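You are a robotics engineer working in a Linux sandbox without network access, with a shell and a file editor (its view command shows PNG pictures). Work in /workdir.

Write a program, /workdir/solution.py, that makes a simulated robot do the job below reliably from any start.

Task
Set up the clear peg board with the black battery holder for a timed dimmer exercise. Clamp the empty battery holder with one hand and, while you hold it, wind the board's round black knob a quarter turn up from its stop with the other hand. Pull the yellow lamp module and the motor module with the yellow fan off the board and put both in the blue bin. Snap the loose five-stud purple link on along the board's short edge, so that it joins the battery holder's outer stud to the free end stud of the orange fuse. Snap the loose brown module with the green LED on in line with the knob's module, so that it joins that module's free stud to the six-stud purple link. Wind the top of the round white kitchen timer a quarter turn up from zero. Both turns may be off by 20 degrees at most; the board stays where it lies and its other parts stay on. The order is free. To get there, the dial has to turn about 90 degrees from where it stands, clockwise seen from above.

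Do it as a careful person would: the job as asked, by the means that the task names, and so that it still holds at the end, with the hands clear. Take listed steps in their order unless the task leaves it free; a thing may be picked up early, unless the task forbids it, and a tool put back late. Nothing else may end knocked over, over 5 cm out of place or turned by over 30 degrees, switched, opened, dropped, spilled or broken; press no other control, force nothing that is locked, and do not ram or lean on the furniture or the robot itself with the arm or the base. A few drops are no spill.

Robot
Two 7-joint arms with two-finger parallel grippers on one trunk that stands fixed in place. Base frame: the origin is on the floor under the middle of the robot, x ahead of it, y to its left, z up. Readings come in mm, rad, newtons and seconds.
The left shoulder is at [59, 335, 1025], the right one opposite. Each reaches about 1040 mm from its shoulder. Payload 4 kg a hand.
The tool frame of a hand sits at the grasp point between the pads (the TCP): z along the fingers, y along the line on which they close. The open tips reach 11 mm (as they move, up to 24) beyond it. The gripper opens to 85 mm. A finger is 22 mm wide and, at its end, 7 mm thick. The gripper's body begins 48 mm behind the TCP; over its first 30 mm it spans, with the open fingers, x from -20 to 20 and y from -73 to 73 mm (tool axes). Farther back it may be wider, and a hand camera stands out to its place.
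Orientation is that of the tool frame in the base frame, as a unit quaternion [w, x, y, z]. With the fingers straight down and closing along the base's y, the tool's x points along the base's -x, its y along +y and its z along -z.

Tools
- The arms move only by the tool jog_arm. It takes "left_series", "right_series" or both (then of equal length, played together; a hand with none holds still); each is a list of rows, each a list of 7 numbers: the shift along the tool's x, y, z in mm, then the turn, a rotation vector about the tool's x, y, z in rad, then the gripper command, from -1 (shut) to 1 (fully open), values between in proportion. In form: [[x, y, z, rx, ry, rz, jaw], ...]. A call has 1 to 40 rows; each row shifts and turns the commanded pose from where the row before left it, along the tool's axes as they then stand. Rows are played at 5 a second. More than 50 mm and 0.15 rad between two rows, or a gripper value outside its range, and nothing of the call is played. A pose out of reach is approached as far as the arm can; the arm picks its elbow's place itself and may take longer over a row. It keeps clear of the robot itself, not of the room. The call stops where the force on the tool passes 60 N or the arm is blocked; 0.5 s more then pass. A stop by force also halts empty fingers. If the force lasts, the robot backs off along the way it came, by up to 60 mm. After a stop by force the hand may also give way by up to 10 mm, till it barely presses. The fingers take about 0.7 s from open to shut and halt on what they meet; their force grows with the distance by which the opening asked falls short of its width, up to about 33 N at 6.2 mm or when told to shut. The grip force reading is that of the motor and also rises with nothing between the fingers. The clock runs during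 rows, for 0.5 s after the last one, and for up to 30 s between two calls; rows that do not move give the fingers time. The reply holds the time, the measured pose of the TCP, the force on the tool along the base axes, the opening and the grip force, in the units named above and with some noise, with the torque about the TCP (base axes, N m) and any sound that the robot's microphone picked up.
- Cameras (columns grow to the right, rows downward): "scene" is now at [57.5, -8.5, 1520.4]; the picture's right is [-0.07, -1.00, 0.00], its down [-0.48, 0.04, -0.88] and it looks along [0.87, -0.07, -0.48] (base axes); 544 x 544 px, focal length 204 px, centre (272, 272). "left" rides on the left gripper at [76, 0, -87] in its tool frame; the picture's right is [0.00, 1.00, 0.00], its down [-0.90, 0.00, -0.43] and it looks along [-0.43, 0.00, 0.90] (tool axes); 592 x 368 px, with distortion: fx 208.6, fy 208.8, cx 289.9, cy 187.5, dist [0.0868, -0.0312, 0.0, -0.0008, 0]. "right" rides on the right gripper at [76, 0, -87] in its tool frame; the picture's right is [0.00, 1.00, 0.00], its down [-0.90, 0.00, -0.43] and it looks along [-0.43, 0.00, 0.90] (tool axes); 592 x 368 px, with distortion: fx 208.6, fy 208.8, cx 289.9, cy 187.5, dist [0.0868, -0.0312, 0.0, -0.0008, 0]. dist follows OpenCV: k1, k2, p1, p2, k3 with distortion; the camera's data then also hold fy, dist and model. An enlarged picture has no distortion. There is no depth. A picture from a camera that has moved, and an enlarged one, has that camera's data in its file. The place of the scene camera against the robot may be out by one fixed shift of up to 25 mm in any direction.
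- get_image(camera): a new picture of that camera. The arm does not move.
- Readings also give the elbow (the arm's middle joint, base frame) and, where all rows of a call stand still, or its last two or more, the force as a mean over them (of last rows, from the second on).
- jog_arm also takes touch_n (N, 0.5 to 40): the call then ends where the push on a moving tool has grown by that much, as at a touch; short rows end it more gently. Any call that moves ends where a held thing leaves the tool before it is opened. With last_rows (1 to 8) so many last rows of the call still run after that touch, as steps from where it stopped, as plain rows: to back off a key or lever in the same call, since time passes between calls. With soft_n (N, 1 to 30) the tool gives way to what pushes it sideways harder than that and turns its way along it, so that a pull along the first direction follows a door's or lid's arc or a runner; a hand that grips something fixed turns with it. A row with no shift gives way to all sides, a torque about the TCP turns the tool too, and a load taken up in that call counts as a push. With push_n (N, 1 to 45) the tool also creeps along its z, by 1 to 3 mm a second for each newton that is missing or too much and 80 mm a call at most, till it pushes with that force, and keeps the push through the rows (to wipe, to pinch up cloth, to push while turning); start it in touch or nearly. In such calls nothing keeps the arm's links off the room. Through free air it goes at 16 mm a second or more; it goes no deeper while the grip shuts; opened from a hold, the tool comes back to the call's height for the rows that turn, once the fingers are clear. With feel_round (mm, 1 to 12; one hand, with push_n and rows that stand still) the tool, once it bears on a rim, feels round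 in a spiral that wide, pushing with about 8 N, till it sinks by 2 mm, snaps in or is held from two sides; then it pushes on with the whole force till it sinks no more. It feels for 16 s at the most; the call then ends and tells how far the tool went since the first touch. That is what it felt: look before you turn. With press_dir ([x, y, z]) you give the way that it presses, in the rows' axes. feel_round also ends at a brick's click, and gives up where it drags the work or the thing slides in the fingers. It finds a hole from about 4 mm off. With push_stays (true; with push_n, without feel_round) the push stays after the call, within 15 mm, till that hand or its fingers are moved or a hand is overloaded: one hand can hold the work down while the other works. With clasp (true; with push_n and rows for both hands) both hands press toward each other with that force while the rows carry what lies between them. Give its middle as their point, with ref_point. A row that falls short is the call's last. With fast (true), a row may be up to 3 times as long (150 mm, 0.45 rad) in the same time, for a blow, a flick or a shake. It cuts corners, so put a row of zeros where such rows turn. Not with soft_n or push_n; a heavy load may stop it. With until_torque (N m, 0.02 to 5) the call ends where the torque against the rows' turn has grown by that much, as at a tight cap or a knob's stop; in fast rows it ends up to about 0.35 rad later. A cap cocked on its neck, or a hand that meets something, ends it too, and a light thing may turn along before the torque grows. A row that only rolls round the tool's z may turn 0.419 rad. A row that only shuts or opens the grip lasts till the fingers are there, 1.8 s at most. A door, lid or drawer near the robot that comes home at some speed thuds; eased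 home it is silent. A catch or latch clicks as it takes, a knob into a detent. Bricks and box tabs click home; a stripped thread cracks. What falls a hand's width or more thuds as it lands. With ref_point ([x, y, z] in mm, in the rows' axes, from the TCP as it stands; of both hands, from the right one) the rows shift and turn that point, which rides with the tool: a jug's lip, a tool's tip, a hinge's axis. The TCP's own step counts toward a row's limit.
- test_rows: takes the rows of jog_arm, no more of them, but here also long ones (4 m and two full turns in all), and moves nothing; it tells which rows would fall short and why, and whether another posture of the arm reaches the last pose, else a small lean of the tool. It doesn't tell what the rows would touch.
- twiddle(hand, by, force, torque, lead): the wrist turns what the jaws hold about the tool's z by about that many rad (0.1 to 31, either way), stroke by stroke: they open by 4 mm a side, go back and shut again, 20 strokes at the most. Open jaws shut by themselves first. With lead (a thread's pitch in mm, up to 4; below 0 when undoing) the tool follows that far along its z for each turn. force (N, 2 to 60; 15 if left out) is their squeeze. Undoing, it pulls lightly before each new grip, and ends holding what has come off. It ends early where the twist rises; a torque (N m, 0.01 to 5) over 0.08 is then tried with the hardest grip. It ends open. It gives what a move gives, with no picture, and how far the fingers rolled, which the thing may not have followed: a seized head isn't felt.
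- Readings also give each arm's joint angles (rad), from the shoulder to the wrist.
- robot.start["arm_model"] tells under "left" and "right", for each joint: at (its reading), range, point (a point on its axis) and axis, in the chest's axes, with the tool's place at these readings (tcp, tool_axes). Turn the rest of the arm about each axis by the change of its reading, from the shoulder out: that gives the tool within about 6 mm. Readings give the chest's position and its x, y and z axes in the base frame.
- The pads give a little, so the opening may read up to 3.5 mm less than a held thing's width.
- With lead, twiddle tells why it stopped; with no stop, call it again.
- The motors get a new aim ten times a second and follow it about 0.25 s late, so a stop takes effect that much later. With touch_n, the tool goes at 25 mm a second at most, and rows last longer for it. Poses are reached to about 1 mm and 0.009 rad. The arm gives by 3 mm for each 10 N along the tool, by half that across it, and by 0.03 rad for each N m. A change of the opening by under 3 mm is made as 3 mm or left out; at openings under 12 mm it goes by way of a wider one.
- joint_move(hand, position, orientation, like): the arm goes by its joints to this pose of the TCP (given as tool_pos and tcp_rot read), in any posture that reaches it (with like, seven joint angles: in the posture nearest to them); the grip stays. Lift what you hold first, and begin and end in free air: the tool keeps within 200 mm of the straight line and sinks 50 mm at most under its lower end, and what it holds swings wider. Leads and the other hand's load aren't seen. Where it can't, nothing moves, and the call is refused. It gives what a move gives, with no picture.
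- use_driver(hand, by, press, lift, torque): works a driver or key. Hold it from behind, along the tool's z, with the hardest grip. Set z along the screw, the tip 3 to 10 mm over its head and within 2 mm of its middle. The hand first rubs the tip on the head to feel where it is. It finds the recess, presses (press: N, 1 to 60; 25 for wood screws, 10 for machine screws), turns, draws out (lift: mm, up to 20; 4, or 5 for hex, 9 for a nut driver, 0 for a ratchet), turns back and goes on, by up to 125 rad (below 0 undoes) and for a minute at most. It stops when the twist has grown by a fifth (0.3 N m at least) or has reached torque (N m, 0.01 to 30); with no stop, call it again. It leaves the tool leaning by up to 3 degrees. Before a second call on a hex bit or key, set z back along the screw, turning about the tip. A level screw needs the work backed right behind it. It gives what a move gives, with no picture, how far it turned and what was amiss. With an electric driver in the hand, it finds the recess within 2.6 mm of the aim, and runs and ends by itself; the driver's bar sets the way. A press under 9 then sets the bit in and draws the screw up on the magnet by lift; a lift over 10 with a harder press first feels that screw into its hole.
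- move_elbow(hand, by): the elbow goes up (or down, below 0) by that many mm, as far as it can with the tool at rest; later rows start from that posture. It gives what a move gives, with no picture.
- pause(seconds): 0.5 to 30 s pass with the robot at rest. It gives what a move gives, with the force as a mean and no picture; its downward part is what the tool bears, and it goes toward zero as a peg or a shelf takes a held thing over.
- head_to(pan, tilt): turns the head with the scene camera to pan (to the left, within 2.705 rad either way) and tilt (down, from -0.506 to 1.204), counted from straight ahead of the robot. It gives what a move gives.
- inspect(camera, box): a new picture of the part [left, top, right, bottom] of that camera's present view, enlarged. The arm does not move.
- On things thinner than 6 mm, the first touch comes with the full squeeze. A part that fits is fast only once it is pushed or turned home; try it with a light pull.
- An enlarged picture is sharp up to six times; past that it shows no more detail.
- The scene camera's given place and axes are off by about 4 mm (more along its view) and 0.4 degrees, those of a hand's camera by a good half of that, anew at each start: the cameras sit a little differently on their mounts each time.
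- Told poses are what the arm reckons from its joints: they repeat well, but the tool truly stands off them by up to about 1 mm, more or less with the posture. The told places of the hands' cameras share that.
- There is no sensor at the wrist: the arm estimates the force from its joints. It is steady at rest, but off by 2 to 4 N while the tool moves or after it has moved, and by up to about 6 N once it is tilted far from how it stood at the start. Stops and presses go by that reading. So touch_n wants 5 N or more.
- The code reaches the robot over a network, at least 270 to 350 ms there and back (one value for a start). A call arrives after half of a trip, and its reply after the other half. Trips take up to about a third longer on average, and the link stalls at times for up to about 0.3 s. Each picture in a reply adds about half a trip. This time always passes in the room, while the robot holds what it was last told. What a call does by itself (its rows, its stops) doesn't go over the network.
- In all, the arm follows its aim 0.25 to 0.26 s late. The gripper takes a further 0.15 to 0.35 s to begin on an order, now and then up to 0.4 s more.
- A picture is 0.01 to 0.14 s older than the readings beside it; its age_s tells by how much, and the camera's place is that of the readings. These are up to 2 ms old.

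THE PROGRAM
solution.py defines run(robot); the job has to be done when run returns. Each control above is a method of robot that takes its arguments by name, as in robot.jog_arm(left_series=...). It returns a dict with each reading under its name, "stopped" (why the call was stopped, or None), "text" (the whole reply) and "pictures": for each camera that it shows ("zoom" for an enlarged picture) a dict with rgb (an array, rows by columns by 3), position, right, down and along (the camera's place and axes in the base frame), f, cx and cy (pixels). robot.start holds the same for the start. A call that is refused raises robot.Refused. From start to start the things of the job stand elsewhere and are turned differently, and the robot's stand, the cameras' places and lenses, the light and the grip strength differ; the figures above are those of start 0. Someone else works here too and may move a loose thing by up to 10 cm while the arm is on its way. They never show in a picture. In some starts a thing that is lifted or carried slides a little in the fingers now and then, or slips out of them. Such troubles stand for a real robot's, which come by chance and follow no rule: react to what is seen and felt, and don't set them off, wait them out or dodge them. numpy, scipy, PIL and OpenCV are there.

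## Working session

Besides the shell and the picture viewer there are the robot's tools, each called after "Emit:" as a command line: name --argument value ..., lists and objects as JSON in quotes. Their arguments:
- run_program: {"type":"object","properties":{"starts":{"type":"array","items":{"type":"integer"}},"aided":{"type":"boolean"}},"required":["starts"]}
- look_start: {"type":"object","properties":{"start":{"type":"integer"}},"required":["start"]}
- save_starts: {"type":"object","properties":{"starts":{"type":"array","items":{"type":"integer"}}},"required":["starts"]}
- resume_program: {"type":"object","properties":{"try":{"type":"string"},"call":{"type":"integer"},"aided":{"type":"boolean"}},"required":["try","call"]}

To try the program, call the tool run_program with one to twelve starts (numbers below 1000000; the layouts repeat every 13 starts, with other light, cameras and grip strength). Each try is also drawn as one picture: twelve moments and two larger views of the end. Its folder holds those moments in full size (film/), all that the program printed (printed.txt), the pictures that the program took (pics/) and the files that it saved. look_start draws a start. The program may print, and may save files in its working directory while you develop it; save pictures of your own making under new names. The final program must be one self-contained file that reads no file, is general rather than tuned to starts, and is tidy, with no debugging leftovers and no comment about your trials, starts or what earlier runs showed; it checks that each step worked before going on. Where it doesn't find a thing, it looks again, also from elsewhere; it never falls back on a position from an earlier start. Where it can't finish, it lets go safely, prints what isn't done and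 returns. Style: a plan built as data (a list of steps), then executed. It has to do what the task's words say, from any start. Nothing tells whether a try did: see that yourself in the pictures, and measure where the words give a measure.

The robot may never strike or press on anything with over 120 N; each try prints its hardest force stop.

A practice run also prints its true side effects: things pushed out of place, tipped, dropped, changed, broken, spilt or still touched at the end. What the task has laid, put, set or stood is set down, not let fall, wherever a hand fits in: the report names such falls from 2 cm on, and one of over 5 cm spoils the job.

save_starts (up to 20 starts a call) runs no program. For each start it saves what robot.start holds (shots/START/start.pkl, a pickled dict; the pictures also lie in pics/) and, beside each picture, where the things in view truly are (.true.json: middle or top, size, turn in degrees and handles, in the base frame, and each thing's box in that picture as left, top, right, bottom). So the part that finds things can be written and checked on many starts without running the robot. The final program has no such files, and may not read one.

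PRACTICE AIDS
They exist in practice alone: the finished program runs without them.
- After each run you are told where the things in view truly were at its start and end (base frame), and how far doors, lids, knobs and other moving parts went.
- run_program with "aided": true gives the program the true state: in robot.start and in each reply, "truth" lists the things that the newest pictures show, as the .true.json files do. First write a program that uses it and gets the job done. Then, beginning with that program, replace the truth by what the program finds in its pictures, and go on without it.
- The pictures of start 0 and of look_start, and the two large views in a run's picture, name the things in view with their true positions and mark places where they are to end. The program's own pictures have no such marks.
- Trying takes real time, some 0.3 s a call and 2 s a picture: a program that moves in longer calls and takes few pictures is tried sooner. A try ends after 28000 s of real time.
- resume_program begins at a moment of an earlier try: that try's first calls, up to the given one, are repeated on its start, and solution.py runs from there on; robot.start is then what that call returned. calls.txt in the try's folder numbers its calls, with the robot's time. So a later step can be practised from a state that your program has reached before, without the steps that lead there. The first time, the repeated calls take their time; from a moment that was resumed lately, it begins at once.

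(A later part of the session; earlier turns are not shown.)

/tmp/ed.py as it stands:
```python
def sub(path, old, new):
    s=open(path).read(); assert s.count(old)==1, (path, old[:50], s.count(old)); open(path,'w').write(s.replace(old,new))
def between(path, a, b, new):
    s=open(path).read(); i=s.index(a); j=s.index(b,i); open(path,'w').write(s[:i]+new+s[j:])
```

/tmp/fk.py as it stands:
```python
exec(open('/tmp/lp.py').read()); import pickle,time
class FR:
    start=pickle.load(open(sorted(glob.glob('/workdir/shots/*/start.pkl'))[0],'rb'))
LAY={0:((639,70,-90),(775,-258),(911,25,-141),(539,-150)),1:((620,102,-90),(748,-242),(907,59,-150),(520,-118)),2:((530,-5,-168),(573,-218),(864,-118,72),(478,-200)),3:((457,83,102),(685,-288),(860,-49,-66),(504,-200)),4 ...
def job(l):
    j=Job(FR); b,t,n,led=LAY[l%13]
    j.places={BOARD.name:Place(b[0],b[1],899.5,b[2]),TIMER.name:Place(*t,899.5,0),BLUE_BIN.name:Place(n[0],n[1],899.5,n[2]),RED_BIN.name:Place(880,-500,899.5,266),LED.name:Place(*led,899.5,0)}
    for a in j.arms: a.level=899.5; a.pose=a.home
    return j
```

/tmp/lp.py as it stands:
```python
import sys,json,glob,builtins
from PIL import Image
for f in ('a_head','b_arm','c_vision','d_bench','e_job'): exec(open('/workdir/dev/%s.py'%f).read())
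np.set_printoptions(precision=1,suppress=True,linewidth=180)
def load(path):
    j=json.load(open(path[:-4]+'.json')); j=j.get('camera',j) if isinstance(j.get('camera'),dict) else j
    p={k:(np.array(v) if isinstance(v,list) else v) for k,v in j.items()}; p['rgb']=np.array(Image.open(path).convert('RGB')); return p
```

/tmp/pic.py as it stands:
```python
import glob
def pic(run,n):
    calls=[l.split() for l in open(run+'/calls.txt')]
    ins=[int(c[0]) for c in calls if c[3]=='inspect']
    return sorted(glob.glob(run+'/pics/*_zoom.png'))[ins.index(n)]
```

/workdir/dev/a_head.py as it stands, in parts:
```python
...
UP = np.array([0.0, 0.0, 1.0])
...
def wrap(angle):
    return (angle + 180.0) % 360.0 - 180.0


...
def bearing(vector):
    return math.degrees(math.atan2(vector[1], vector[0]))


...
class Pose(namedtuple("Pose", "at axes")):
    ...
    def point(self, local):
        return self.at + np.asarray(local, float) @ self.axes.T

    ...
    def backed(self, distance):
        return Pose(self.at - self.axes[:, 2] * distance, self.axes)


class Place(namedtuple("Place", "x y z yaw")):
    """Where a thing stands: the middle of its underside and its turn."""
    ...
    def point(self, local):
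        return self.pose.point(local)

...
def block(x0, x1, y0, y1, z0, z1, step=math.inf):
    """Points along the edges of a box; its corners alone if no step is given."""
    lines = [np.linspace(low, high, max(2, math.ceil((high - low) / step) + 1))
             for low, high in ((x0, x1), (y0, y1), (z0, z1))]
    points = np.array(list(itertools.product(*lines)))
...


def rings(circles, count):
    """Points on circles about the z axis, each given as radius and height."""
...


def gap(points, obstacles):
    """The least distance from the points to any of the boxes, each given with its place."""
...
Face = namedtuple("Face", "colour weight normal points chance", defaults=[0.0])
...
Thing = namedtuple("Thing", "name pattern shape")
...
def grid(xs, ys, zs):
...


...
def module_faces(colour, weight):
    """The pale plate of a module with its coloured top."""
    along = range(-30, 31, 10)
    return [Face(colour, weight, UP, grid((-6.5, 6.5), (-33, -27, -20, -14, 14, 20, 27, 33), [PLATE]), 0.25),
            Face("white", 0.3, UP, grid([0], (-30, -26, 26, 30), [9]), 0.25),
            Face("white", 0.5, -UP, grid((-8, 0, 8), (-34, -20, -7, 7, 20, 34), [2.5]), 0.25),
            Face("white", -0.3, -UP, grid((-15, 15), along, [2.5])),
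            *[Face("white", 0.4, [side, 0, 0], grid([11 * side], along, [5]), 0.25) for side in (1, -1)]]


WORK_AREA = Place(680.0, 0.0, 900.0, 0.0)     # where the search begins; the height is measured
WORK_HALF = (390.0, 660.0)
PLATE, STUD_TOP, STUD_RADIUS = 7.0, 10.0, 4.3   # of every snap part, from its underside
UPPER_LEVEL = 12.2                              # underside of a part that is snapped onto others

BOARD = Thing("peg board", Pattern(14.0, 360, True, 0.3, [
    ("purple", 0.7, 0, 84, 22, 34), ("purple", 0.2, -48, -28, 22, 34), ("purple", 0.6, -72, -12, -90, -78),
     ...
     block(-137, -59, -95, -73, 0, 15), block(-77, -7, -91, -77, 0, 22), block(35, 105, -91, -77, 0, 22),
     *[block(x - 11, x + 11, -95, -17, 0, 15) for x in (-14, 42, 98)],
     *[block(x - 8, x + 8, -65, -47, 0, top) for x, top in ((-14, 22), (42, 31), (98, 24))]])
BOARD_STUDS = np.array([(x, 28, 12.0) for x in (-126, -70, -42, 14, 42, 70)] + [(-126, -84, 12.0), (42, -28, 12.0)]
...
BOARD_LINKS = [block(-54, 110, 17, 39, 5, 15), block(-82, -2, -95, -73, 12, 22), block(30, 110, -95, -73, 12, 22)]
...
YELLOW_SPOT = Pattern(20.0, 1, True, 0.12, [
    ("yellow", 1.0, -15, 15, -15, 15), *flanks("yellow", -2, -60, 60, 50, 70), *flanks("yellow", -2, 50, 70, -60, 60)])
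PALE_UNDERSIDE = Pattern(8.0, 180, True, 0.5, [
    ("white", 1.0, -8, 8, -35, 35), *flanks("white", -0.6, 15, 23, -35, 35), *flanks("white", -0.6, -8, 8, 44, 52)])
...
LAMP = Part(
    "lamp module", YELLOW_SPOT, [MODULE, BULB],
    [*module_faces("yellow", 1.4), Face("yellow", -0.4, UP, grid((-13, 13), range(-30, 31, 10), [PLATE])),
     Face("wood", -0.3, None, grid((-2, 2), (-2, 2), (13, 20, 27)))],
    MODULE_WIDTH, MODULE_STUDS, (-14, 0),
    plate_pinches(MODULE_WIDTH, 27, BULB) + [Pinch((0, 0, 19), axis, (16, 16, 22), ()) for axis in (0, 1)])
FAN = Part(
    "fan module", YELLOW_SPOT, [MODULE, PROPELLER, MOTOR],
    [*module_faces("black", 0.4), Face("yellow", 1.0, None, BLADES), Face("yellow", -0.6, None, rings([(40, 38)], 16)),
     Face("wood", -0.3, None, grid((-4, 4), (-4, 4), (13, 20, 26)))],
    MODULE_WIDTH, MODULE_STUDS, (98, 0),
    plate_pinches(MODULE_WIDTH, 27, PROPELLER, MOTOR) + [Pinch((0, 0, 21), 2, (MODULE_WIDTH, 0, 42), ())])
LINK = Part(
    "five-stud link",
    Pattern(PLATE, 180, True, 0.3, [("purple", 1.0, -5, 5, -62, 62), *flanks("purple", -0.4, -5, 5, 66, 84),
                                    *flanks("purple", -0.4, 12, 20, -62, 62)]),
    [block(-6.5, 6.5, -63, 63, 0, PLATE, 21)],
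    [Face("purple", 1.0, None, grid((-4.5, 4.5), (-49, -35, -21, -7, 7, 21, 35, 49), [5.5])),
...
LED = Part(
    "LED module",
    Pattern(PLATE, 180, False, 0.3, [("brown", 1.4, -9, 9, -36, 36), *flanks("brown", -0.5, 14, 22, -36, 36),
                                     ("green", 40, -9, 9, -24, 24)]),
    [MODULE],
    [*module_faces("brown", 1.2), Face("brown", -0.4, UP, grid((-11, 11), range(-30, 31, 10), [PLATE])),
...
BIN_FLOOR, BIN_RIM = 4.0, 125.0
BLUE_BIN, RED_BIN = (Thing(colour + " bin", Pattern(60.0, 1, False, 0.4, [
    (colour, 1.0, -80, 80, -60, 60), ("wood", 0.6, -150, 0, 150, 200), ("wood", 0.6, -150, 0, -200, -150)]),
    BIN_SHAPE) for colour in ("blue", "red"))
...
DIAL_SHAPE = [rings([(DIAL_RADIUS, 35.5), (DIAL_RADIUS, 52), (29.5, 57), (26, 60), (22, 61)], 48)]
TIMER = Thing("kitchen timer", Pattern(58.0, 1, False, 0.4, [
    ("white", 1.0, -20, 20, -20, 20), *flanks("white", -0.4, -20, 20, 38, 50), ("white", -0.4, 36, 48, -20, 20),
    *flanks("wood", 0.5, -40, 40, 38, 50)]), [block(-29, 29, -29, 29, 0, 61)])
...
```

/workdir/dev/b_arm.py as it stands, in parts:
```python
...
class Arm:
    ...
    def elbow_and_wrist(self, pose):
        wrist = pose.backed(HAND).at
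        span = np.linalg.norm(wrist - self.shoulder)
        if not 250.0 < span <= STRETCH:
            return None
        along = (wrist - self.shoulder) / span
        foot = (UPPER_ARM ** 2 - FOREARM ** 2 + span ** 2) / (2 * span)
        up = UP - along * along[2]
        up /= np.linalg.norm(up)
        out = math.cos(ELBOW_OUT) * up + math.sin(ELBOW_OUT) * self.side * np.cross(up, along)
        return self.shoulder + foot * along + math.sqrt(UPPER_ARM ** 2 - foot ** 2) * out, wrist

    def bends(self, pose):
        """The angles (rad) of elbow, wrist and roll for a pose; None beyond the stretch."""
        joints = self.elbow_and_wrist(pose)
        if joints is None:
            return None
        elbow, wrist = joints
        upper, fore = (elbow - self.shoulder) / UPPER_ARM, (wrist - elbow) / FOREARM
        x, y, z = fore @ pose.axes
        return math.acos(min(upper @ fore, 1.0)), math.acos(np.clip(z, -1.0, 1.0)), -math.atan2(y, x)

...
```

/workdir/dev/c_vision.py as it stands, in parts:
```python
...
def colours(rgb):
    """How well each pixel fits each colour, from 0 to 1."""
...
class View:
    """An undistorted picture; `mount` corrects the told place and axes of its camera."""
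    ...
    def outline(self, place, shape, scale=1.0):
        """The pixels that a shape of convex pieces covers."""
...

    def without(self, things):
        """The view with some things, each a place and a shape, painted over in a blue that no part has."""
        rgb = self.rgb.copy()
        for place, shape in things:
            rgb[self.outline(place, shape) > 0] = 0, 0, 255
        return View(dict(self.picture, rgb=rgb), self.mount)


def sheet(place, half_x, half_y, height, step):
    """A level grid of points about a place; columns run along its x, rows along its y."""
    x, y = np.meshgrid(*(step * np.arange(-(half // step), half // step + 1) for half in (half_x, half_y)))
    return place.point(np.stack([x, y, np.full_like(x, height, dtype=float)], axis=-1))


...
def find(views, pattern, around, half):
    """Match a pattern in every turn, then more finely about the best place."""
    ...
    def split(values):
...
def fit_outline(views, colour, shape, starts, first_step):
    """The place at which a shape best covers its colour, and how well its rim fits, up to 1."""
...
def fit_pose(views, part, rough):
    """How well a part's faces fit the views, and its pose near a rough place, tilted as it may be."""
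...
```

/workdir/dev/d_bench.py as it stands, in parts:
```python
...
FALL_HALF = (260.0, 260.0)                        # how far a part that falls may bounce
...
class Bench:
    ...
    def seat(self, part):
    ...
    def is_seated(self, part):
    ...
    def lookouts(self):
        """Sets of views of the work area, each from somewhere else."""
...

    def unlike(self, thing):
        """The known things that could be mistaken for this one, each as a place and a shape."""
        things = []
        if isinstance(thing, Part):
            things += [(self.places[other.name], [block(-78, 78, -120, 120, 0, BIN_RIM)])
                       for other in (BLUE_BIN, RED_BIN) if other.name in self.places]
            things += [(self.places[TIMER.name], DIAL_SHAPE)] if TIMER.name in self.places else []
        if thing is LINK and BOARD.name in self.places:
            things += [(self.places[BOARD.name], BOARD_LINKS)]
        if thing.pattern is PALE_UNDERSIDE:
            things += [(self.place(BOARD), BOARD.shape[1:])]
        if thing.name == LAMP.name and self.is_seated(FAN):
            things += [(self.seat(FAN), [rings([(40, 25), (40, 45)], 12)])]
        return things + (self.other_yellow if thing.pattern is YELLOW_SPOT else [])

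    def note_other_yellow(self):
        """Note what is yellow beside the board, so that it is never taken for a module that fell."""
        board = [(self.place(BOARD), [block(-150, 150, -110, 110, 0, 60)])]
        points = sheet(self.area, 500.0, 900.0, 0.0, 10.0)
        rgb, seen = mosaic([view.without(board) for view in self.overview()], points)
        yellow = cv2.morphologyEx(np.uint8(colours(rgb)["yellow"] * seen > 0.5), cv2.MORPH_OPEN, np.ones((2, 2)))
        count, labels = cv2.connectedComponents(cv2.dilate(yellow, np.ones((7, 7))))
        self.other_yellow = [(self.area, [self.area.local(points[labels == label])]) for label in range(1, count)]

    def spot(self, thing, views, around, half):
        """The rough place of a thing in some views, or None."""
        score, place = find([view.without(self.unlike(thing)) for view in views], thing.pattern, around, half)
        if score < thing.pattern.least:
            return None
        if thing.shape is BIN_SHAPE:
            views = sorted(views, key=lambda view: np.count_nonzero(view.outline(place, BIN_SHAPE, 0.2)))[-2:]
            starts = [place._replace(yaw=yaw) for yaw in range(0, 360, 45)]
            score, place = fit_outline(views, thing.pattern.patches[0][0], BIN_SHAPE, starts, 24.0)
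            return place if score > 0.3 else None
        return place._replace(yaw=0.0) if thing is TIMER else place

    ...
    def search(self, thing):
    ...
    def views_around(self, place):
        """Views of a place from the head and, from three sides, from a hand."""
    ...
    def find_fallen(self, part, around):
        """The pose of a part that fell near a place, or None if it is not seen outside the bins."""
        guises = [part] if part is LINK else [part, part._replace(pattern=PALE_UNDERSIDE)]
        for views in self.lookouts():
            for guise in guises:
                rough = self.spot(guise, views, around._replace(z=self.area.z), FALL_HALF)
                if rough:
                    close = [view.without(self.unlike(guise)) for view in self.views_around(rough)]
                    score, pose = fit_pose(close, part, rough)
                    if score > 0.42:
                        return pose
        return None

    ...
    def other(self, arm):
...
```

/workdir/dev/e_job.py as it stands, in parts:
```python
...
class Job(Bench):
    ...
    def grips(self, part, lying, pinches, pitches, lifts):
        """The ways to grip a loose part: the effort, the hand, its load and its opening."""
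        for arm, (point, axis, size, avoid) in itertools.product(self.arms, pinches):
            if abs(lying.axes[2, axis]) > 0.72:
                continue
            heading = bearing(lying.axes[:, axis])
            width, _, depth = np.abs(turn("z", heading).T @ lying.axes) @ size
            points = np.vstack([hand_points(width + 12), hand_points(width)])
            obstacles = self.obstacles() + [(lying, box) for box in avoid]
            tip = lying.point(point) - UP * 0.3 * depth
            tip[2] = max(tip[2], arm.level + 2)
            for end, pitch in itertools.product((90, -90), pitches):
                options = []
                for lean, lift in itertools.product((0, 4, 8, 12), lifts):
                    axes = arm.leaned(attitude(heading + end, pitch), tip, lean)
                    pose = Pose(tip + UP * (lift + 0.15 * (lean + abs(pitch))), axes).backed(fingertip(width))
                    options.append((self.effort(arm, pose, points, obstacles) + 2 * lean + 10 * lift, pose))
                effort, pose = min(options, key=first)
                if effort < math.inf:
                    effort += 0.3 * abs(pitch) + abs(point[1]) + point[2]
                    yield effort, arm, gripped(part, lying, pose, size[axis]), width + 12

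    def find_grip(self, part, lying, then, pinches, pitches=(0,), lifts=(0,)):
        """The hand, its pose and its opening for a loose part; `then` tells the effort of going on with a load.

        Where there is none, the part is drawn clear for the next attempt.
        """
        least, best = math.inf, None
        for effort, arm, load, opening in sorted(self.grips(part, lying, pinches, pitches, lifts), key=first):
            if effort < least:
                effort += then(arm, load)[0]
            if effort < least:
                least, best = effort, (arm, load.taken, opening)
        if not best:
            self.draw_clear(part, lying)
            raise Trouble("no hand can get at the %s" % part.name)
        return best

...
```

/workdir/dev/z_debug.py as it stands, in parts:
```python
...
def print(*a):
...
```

View /tmp/o.png

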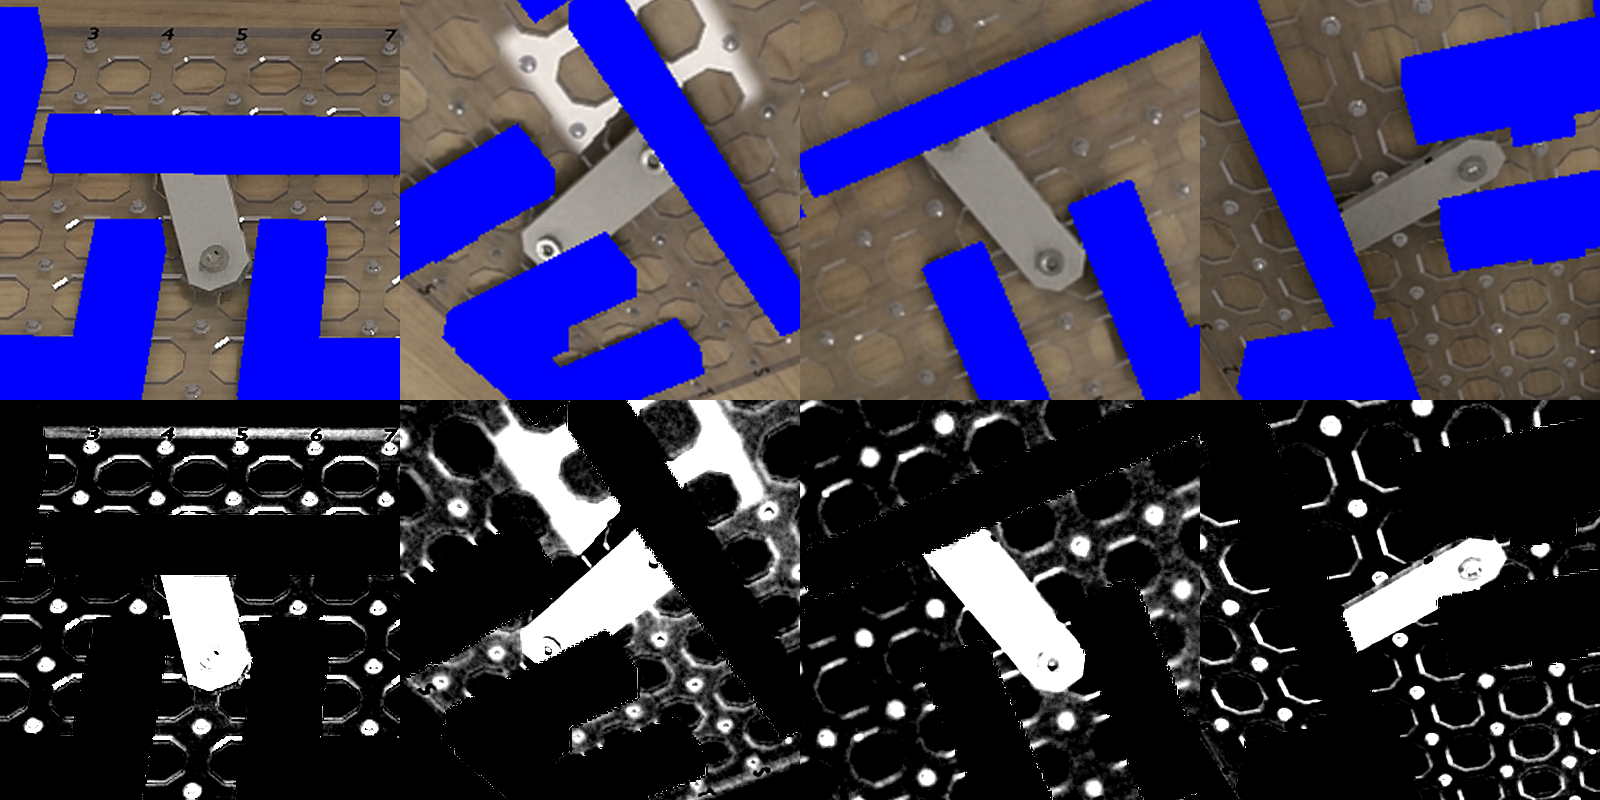

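```bash
cd /workdir/dev && cat > /tmp/e5.py <<'EOF'
exec(open('/tmp/ed.py').read())
H,B,C,D,E=['/workdir/dev/%s.py'%f for f in ('a_head','b_arm','c_vision','d_bench','e_job')]
sub(H,'''WORK_HALF = (390.0, 660.0)
''','''WORK_HALF = (390.0, 660.0)
DESK_LAMP = [(WORK_AREA, block(-70, 420, 430, 900, 305, 600))]   # the space that is left to its shade
''')
sub(H,'''BOARD = Thing("peg board"''','''BOARD_MODULES = [block(x - 12, x + 12, -96, -16, 0, 15) for x in (-14, 42, 98)]
BOARD = Thing("peg board"''')
sub(H,'''     *[block(x - 11, x + 11, -95, -17, 0, 15) for x in (-14, 42, 98)],
     *[block(x - 8''','''     *BOARD_MODULES, *[block(x - 8''')
sub(H,'''            Face("white", 0.5, -UP, grid((-8, 0, 8), (-34, -20, -7, 7, 20, 34), [2.5]), 0.25),
            Face("white", -0.3, -UP, grid((-15, 15), along, [2.5])),''','''            Face("white", 0.8, -UP, grid((-8, 0, 8), (-33, -20, -7, 7, 20, 33), [2.5]), 0.25),
            Face("white", -0.3, -UP, grid((-15, 15), along, [2.5])),
            Face("white", -0.15, -UP, grid((-4, 4), (-43, 43), [2.5])),''')
sub(B,'''None beyond the stretch."""
        joints = self.elbow_and_wrist(pose)
        if joints is None:''','''None beyond the stretch or by the desk lamp."""
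        joints = self.elbow_and_wrist(pose)
        if joints is None or gap(np.vstack([np.linspace(*joints, 6), pose.backed(170).at]), DESK_LAMP) < 70:''')
between(C,'    def without(self, things):','def sheet(','''    def without(self, things, colour=None):
        """The view with some things, or one colour of theirs, painted over in a blue that no part has."""
        rgb = self.rgb.copy()
        for place, shape in things:
            covered = self.outline(place, shape) > 0
            if colour:
                covered[covered] = colours(rgb[covered])[colour] > 0.05
            rgb[covered] = 0, 0, 255
        return View(dict(self.picture, rgb=rgb), self.mount)


''')
between(D,'    def unlike(self','    def note_other_yellow','''    def masked(self, thing, views):
        """The views without the known things that could be mistaken for this one."""
        def known(*shapes):
            return [(self.places[other.name], shape) for other, shape in shapes if other.name in self.places]

        if not isinstance(thing, Part):
            return views
        things = known(*[(bin_, [block(-78, 78, -120, 120, 0, BIN_RIM)]) for bin_ in (BLUE_BIN, RED_BIN)])
        if thing is LINK:
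            things += known((BOARD, BOARD_LINKS))
        if thing is not FAN and self.is_seated(FAN):
            things += [(self.seat(FAN), [rings([(40, 25), (40, 45)], 12)])]
        if thing.pattern is YELLOW_SPOT:
            things += self.other_yellow
        pale = known((BOARD, BOARD_MODULES), (TIMER, TIMER.shape + DIAL_SHAPE))
        return [view.without(things).without(pale, "white") for view in views]

''')
sub(D,'''    def spot(self, thing, views, around, half):
        """The rough place of a thing in some views, or None."""
        score, place = find([view.without(self.unlike(thing)) for view in views], thing.pattern, around, half)
        if score < thing.pattern.least:''','''    def spot(self, thing, views, around, half, pattern=None):
        """The rough place of a thing in some views, or None."""
        pattern = pattern or thing.pattern
        score, place = find(self.masked(thing, views), pattern, around, half)
        if score < pattern.least:''')
sub(D,'fit_outline(views, thing.pattern.patches[0][0]','fit_outline(views, pattern.patches[0][0]')
between(D,'        guises = [part]','        return None\n\n    # ------------------------------------------------------------ moving','''        for views in self.lookouts():
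            for pattern in [part.pattern] + ([] if part is LINK else [PALE_UNDERSIDE]):
                rough = self.spot(part, views, around._replace(z=self.area.z), FALL_HALF, pattern)
                if rough:
                    score, pose = fit_pose(self.masked(part, self.views_around(rough)), part, rough)
                    if score > 0.42:
                        return pose
''')
sub(E,'effort += 0.3 * abs(pitch) + abs','effort += 1.5 * abs(pitch) + abs')
sub(E,'def find_grip(self, part, lying, then, pinches, pitches=(0,), lifts=(0,)):','def find_grip(self, part, lying, then, pinches, pitches=(0, 15, -15), lifts=(0,)):')
EOF
python3 /tmp/e5.py; cat > /tmp/q32.py <<'EOF'
exec(open('/tmp/fk.py').read()); exec(open('/tmp/pic.py').read())
import re
parts={p.name:p for p in (LAMP,FAN,LINK,LED)}
for run in sys.argv[1:]:
    run='/workdir/runs/'+run; F=pickle.load(open(run+'/fits.pkl','rb')); log=open(run+'/log.txt').read().splitlines()
    ends=[int(l.split()[0]) for l in log if 'FIT_POSE' in l]
    ins=[int(c[0]) for c in (l.split() for l in open(run+'/calls.txt')) if c[3]=='inspect']
    for s,e in list(zip(F,ends))[:8]:
        b=[l for l in log if 'MEASURE' in l and 'peg board ok' in l and int(l.split()[0])<e][-1]
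        j=job(int(run.split('start')[1])); j.seated=[]; j.places[BOARD.name]=Place(*map(float,re.search(r'\[(.*?)\]',b).group(1).split()))
        part=parts[s['part']]; c=np.array(s['truth']['centre']); V=[]
        for (p,m),n in zip(s['views'],[n for n in ins if n<=e][-4:]):
            raw=load(pic(run,n))['rgb'].astype(np.float32); ok=p['rgb'][...,2]<250
            V.append(View(dict(p,rgb=raw*(p['rgb'][ok].mean(0)/raw[ok].mean(0)).astype(np.float32)),m))
        t=time.time(); sc,P=fit_pose(j.masked(part,V),part,Place(*s['rough']))
        mid={'lamp module':16,'fan module':16.8,'five-stud link':5,'LED module':6}[part.name]
        print(run[-4:],part.name[:4],'fit %.2f'%sc,'err',P.point([0,0,mid])-c,'tilt',round(math.degrees(math.acos(P.axes[2,2]))),s['truth']['tilt'],'yaw',round(wrap(2*(bearing(P.axes[:,0])-s['truth']['yaw']))/2),'%.0fs'%(time.time()-t))
EOF
python3 /tmp/q32.py 062_start2016 062_start2015
```

```text
Traceback (most recent call last):
  File "/tmp/q32.py", line 14, in <module>
    V.append(View(dict(p,rgb=raw*(p['rgb'][ok].mean(0)/raw[ok].mean(0)).astype(np.float32)),m))
                                                       ~~~^^^^
IndexError: boolean index did not match indexed array along axis 0; size of axis is 373 but size of corresponding boolean axis is 544
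```

```bash
cd /workdir/dev; cat mk.sh; wc -l *.py; ./mk.sh z_debug.py; wc -l ../solution.py; python -c "import ast;ast.parse(open('/workdir/solution.py').read())"
```

```text
#!/bin/sh
cd /workdir/dev; cat a_head.py b_arm.py c_vision.py d_bench.py e_job.py "$@" > ../solution.py; python3 -m pyflakes ../solution.py 2>/dev/null; python3 -c "import ast;ast.parse(open('../solution.py').read())"; wc -l ../solution.py
   270 a_head.py
   241 b_arm.py
   105 base.py
    57 binopt.py
   324 c_vision.py
   328 d_bench.py
    49 dbg_collect.py
    26 ds.py
   619 e_job.py
    26 kin0.py
     4 layouts.py
    12 mont.py
   244 old_motion.py
    19 p0_models.py
   244 p1_motion.py
   224 p2_vision.py
    29 rect.py
     7 vt.py
    31 x_clamp.py
     3 y_a.py
    30 y_drop.py
    31 y_drop2.py
    15 y_elbow.py
    74 y_exp.py
     1 y_knob.py
     9 y_lamp.py
    21 y_slip.py
    72 z_debug.py
  3115 total
1854 ../solution.py
1854 ../solution.py
```

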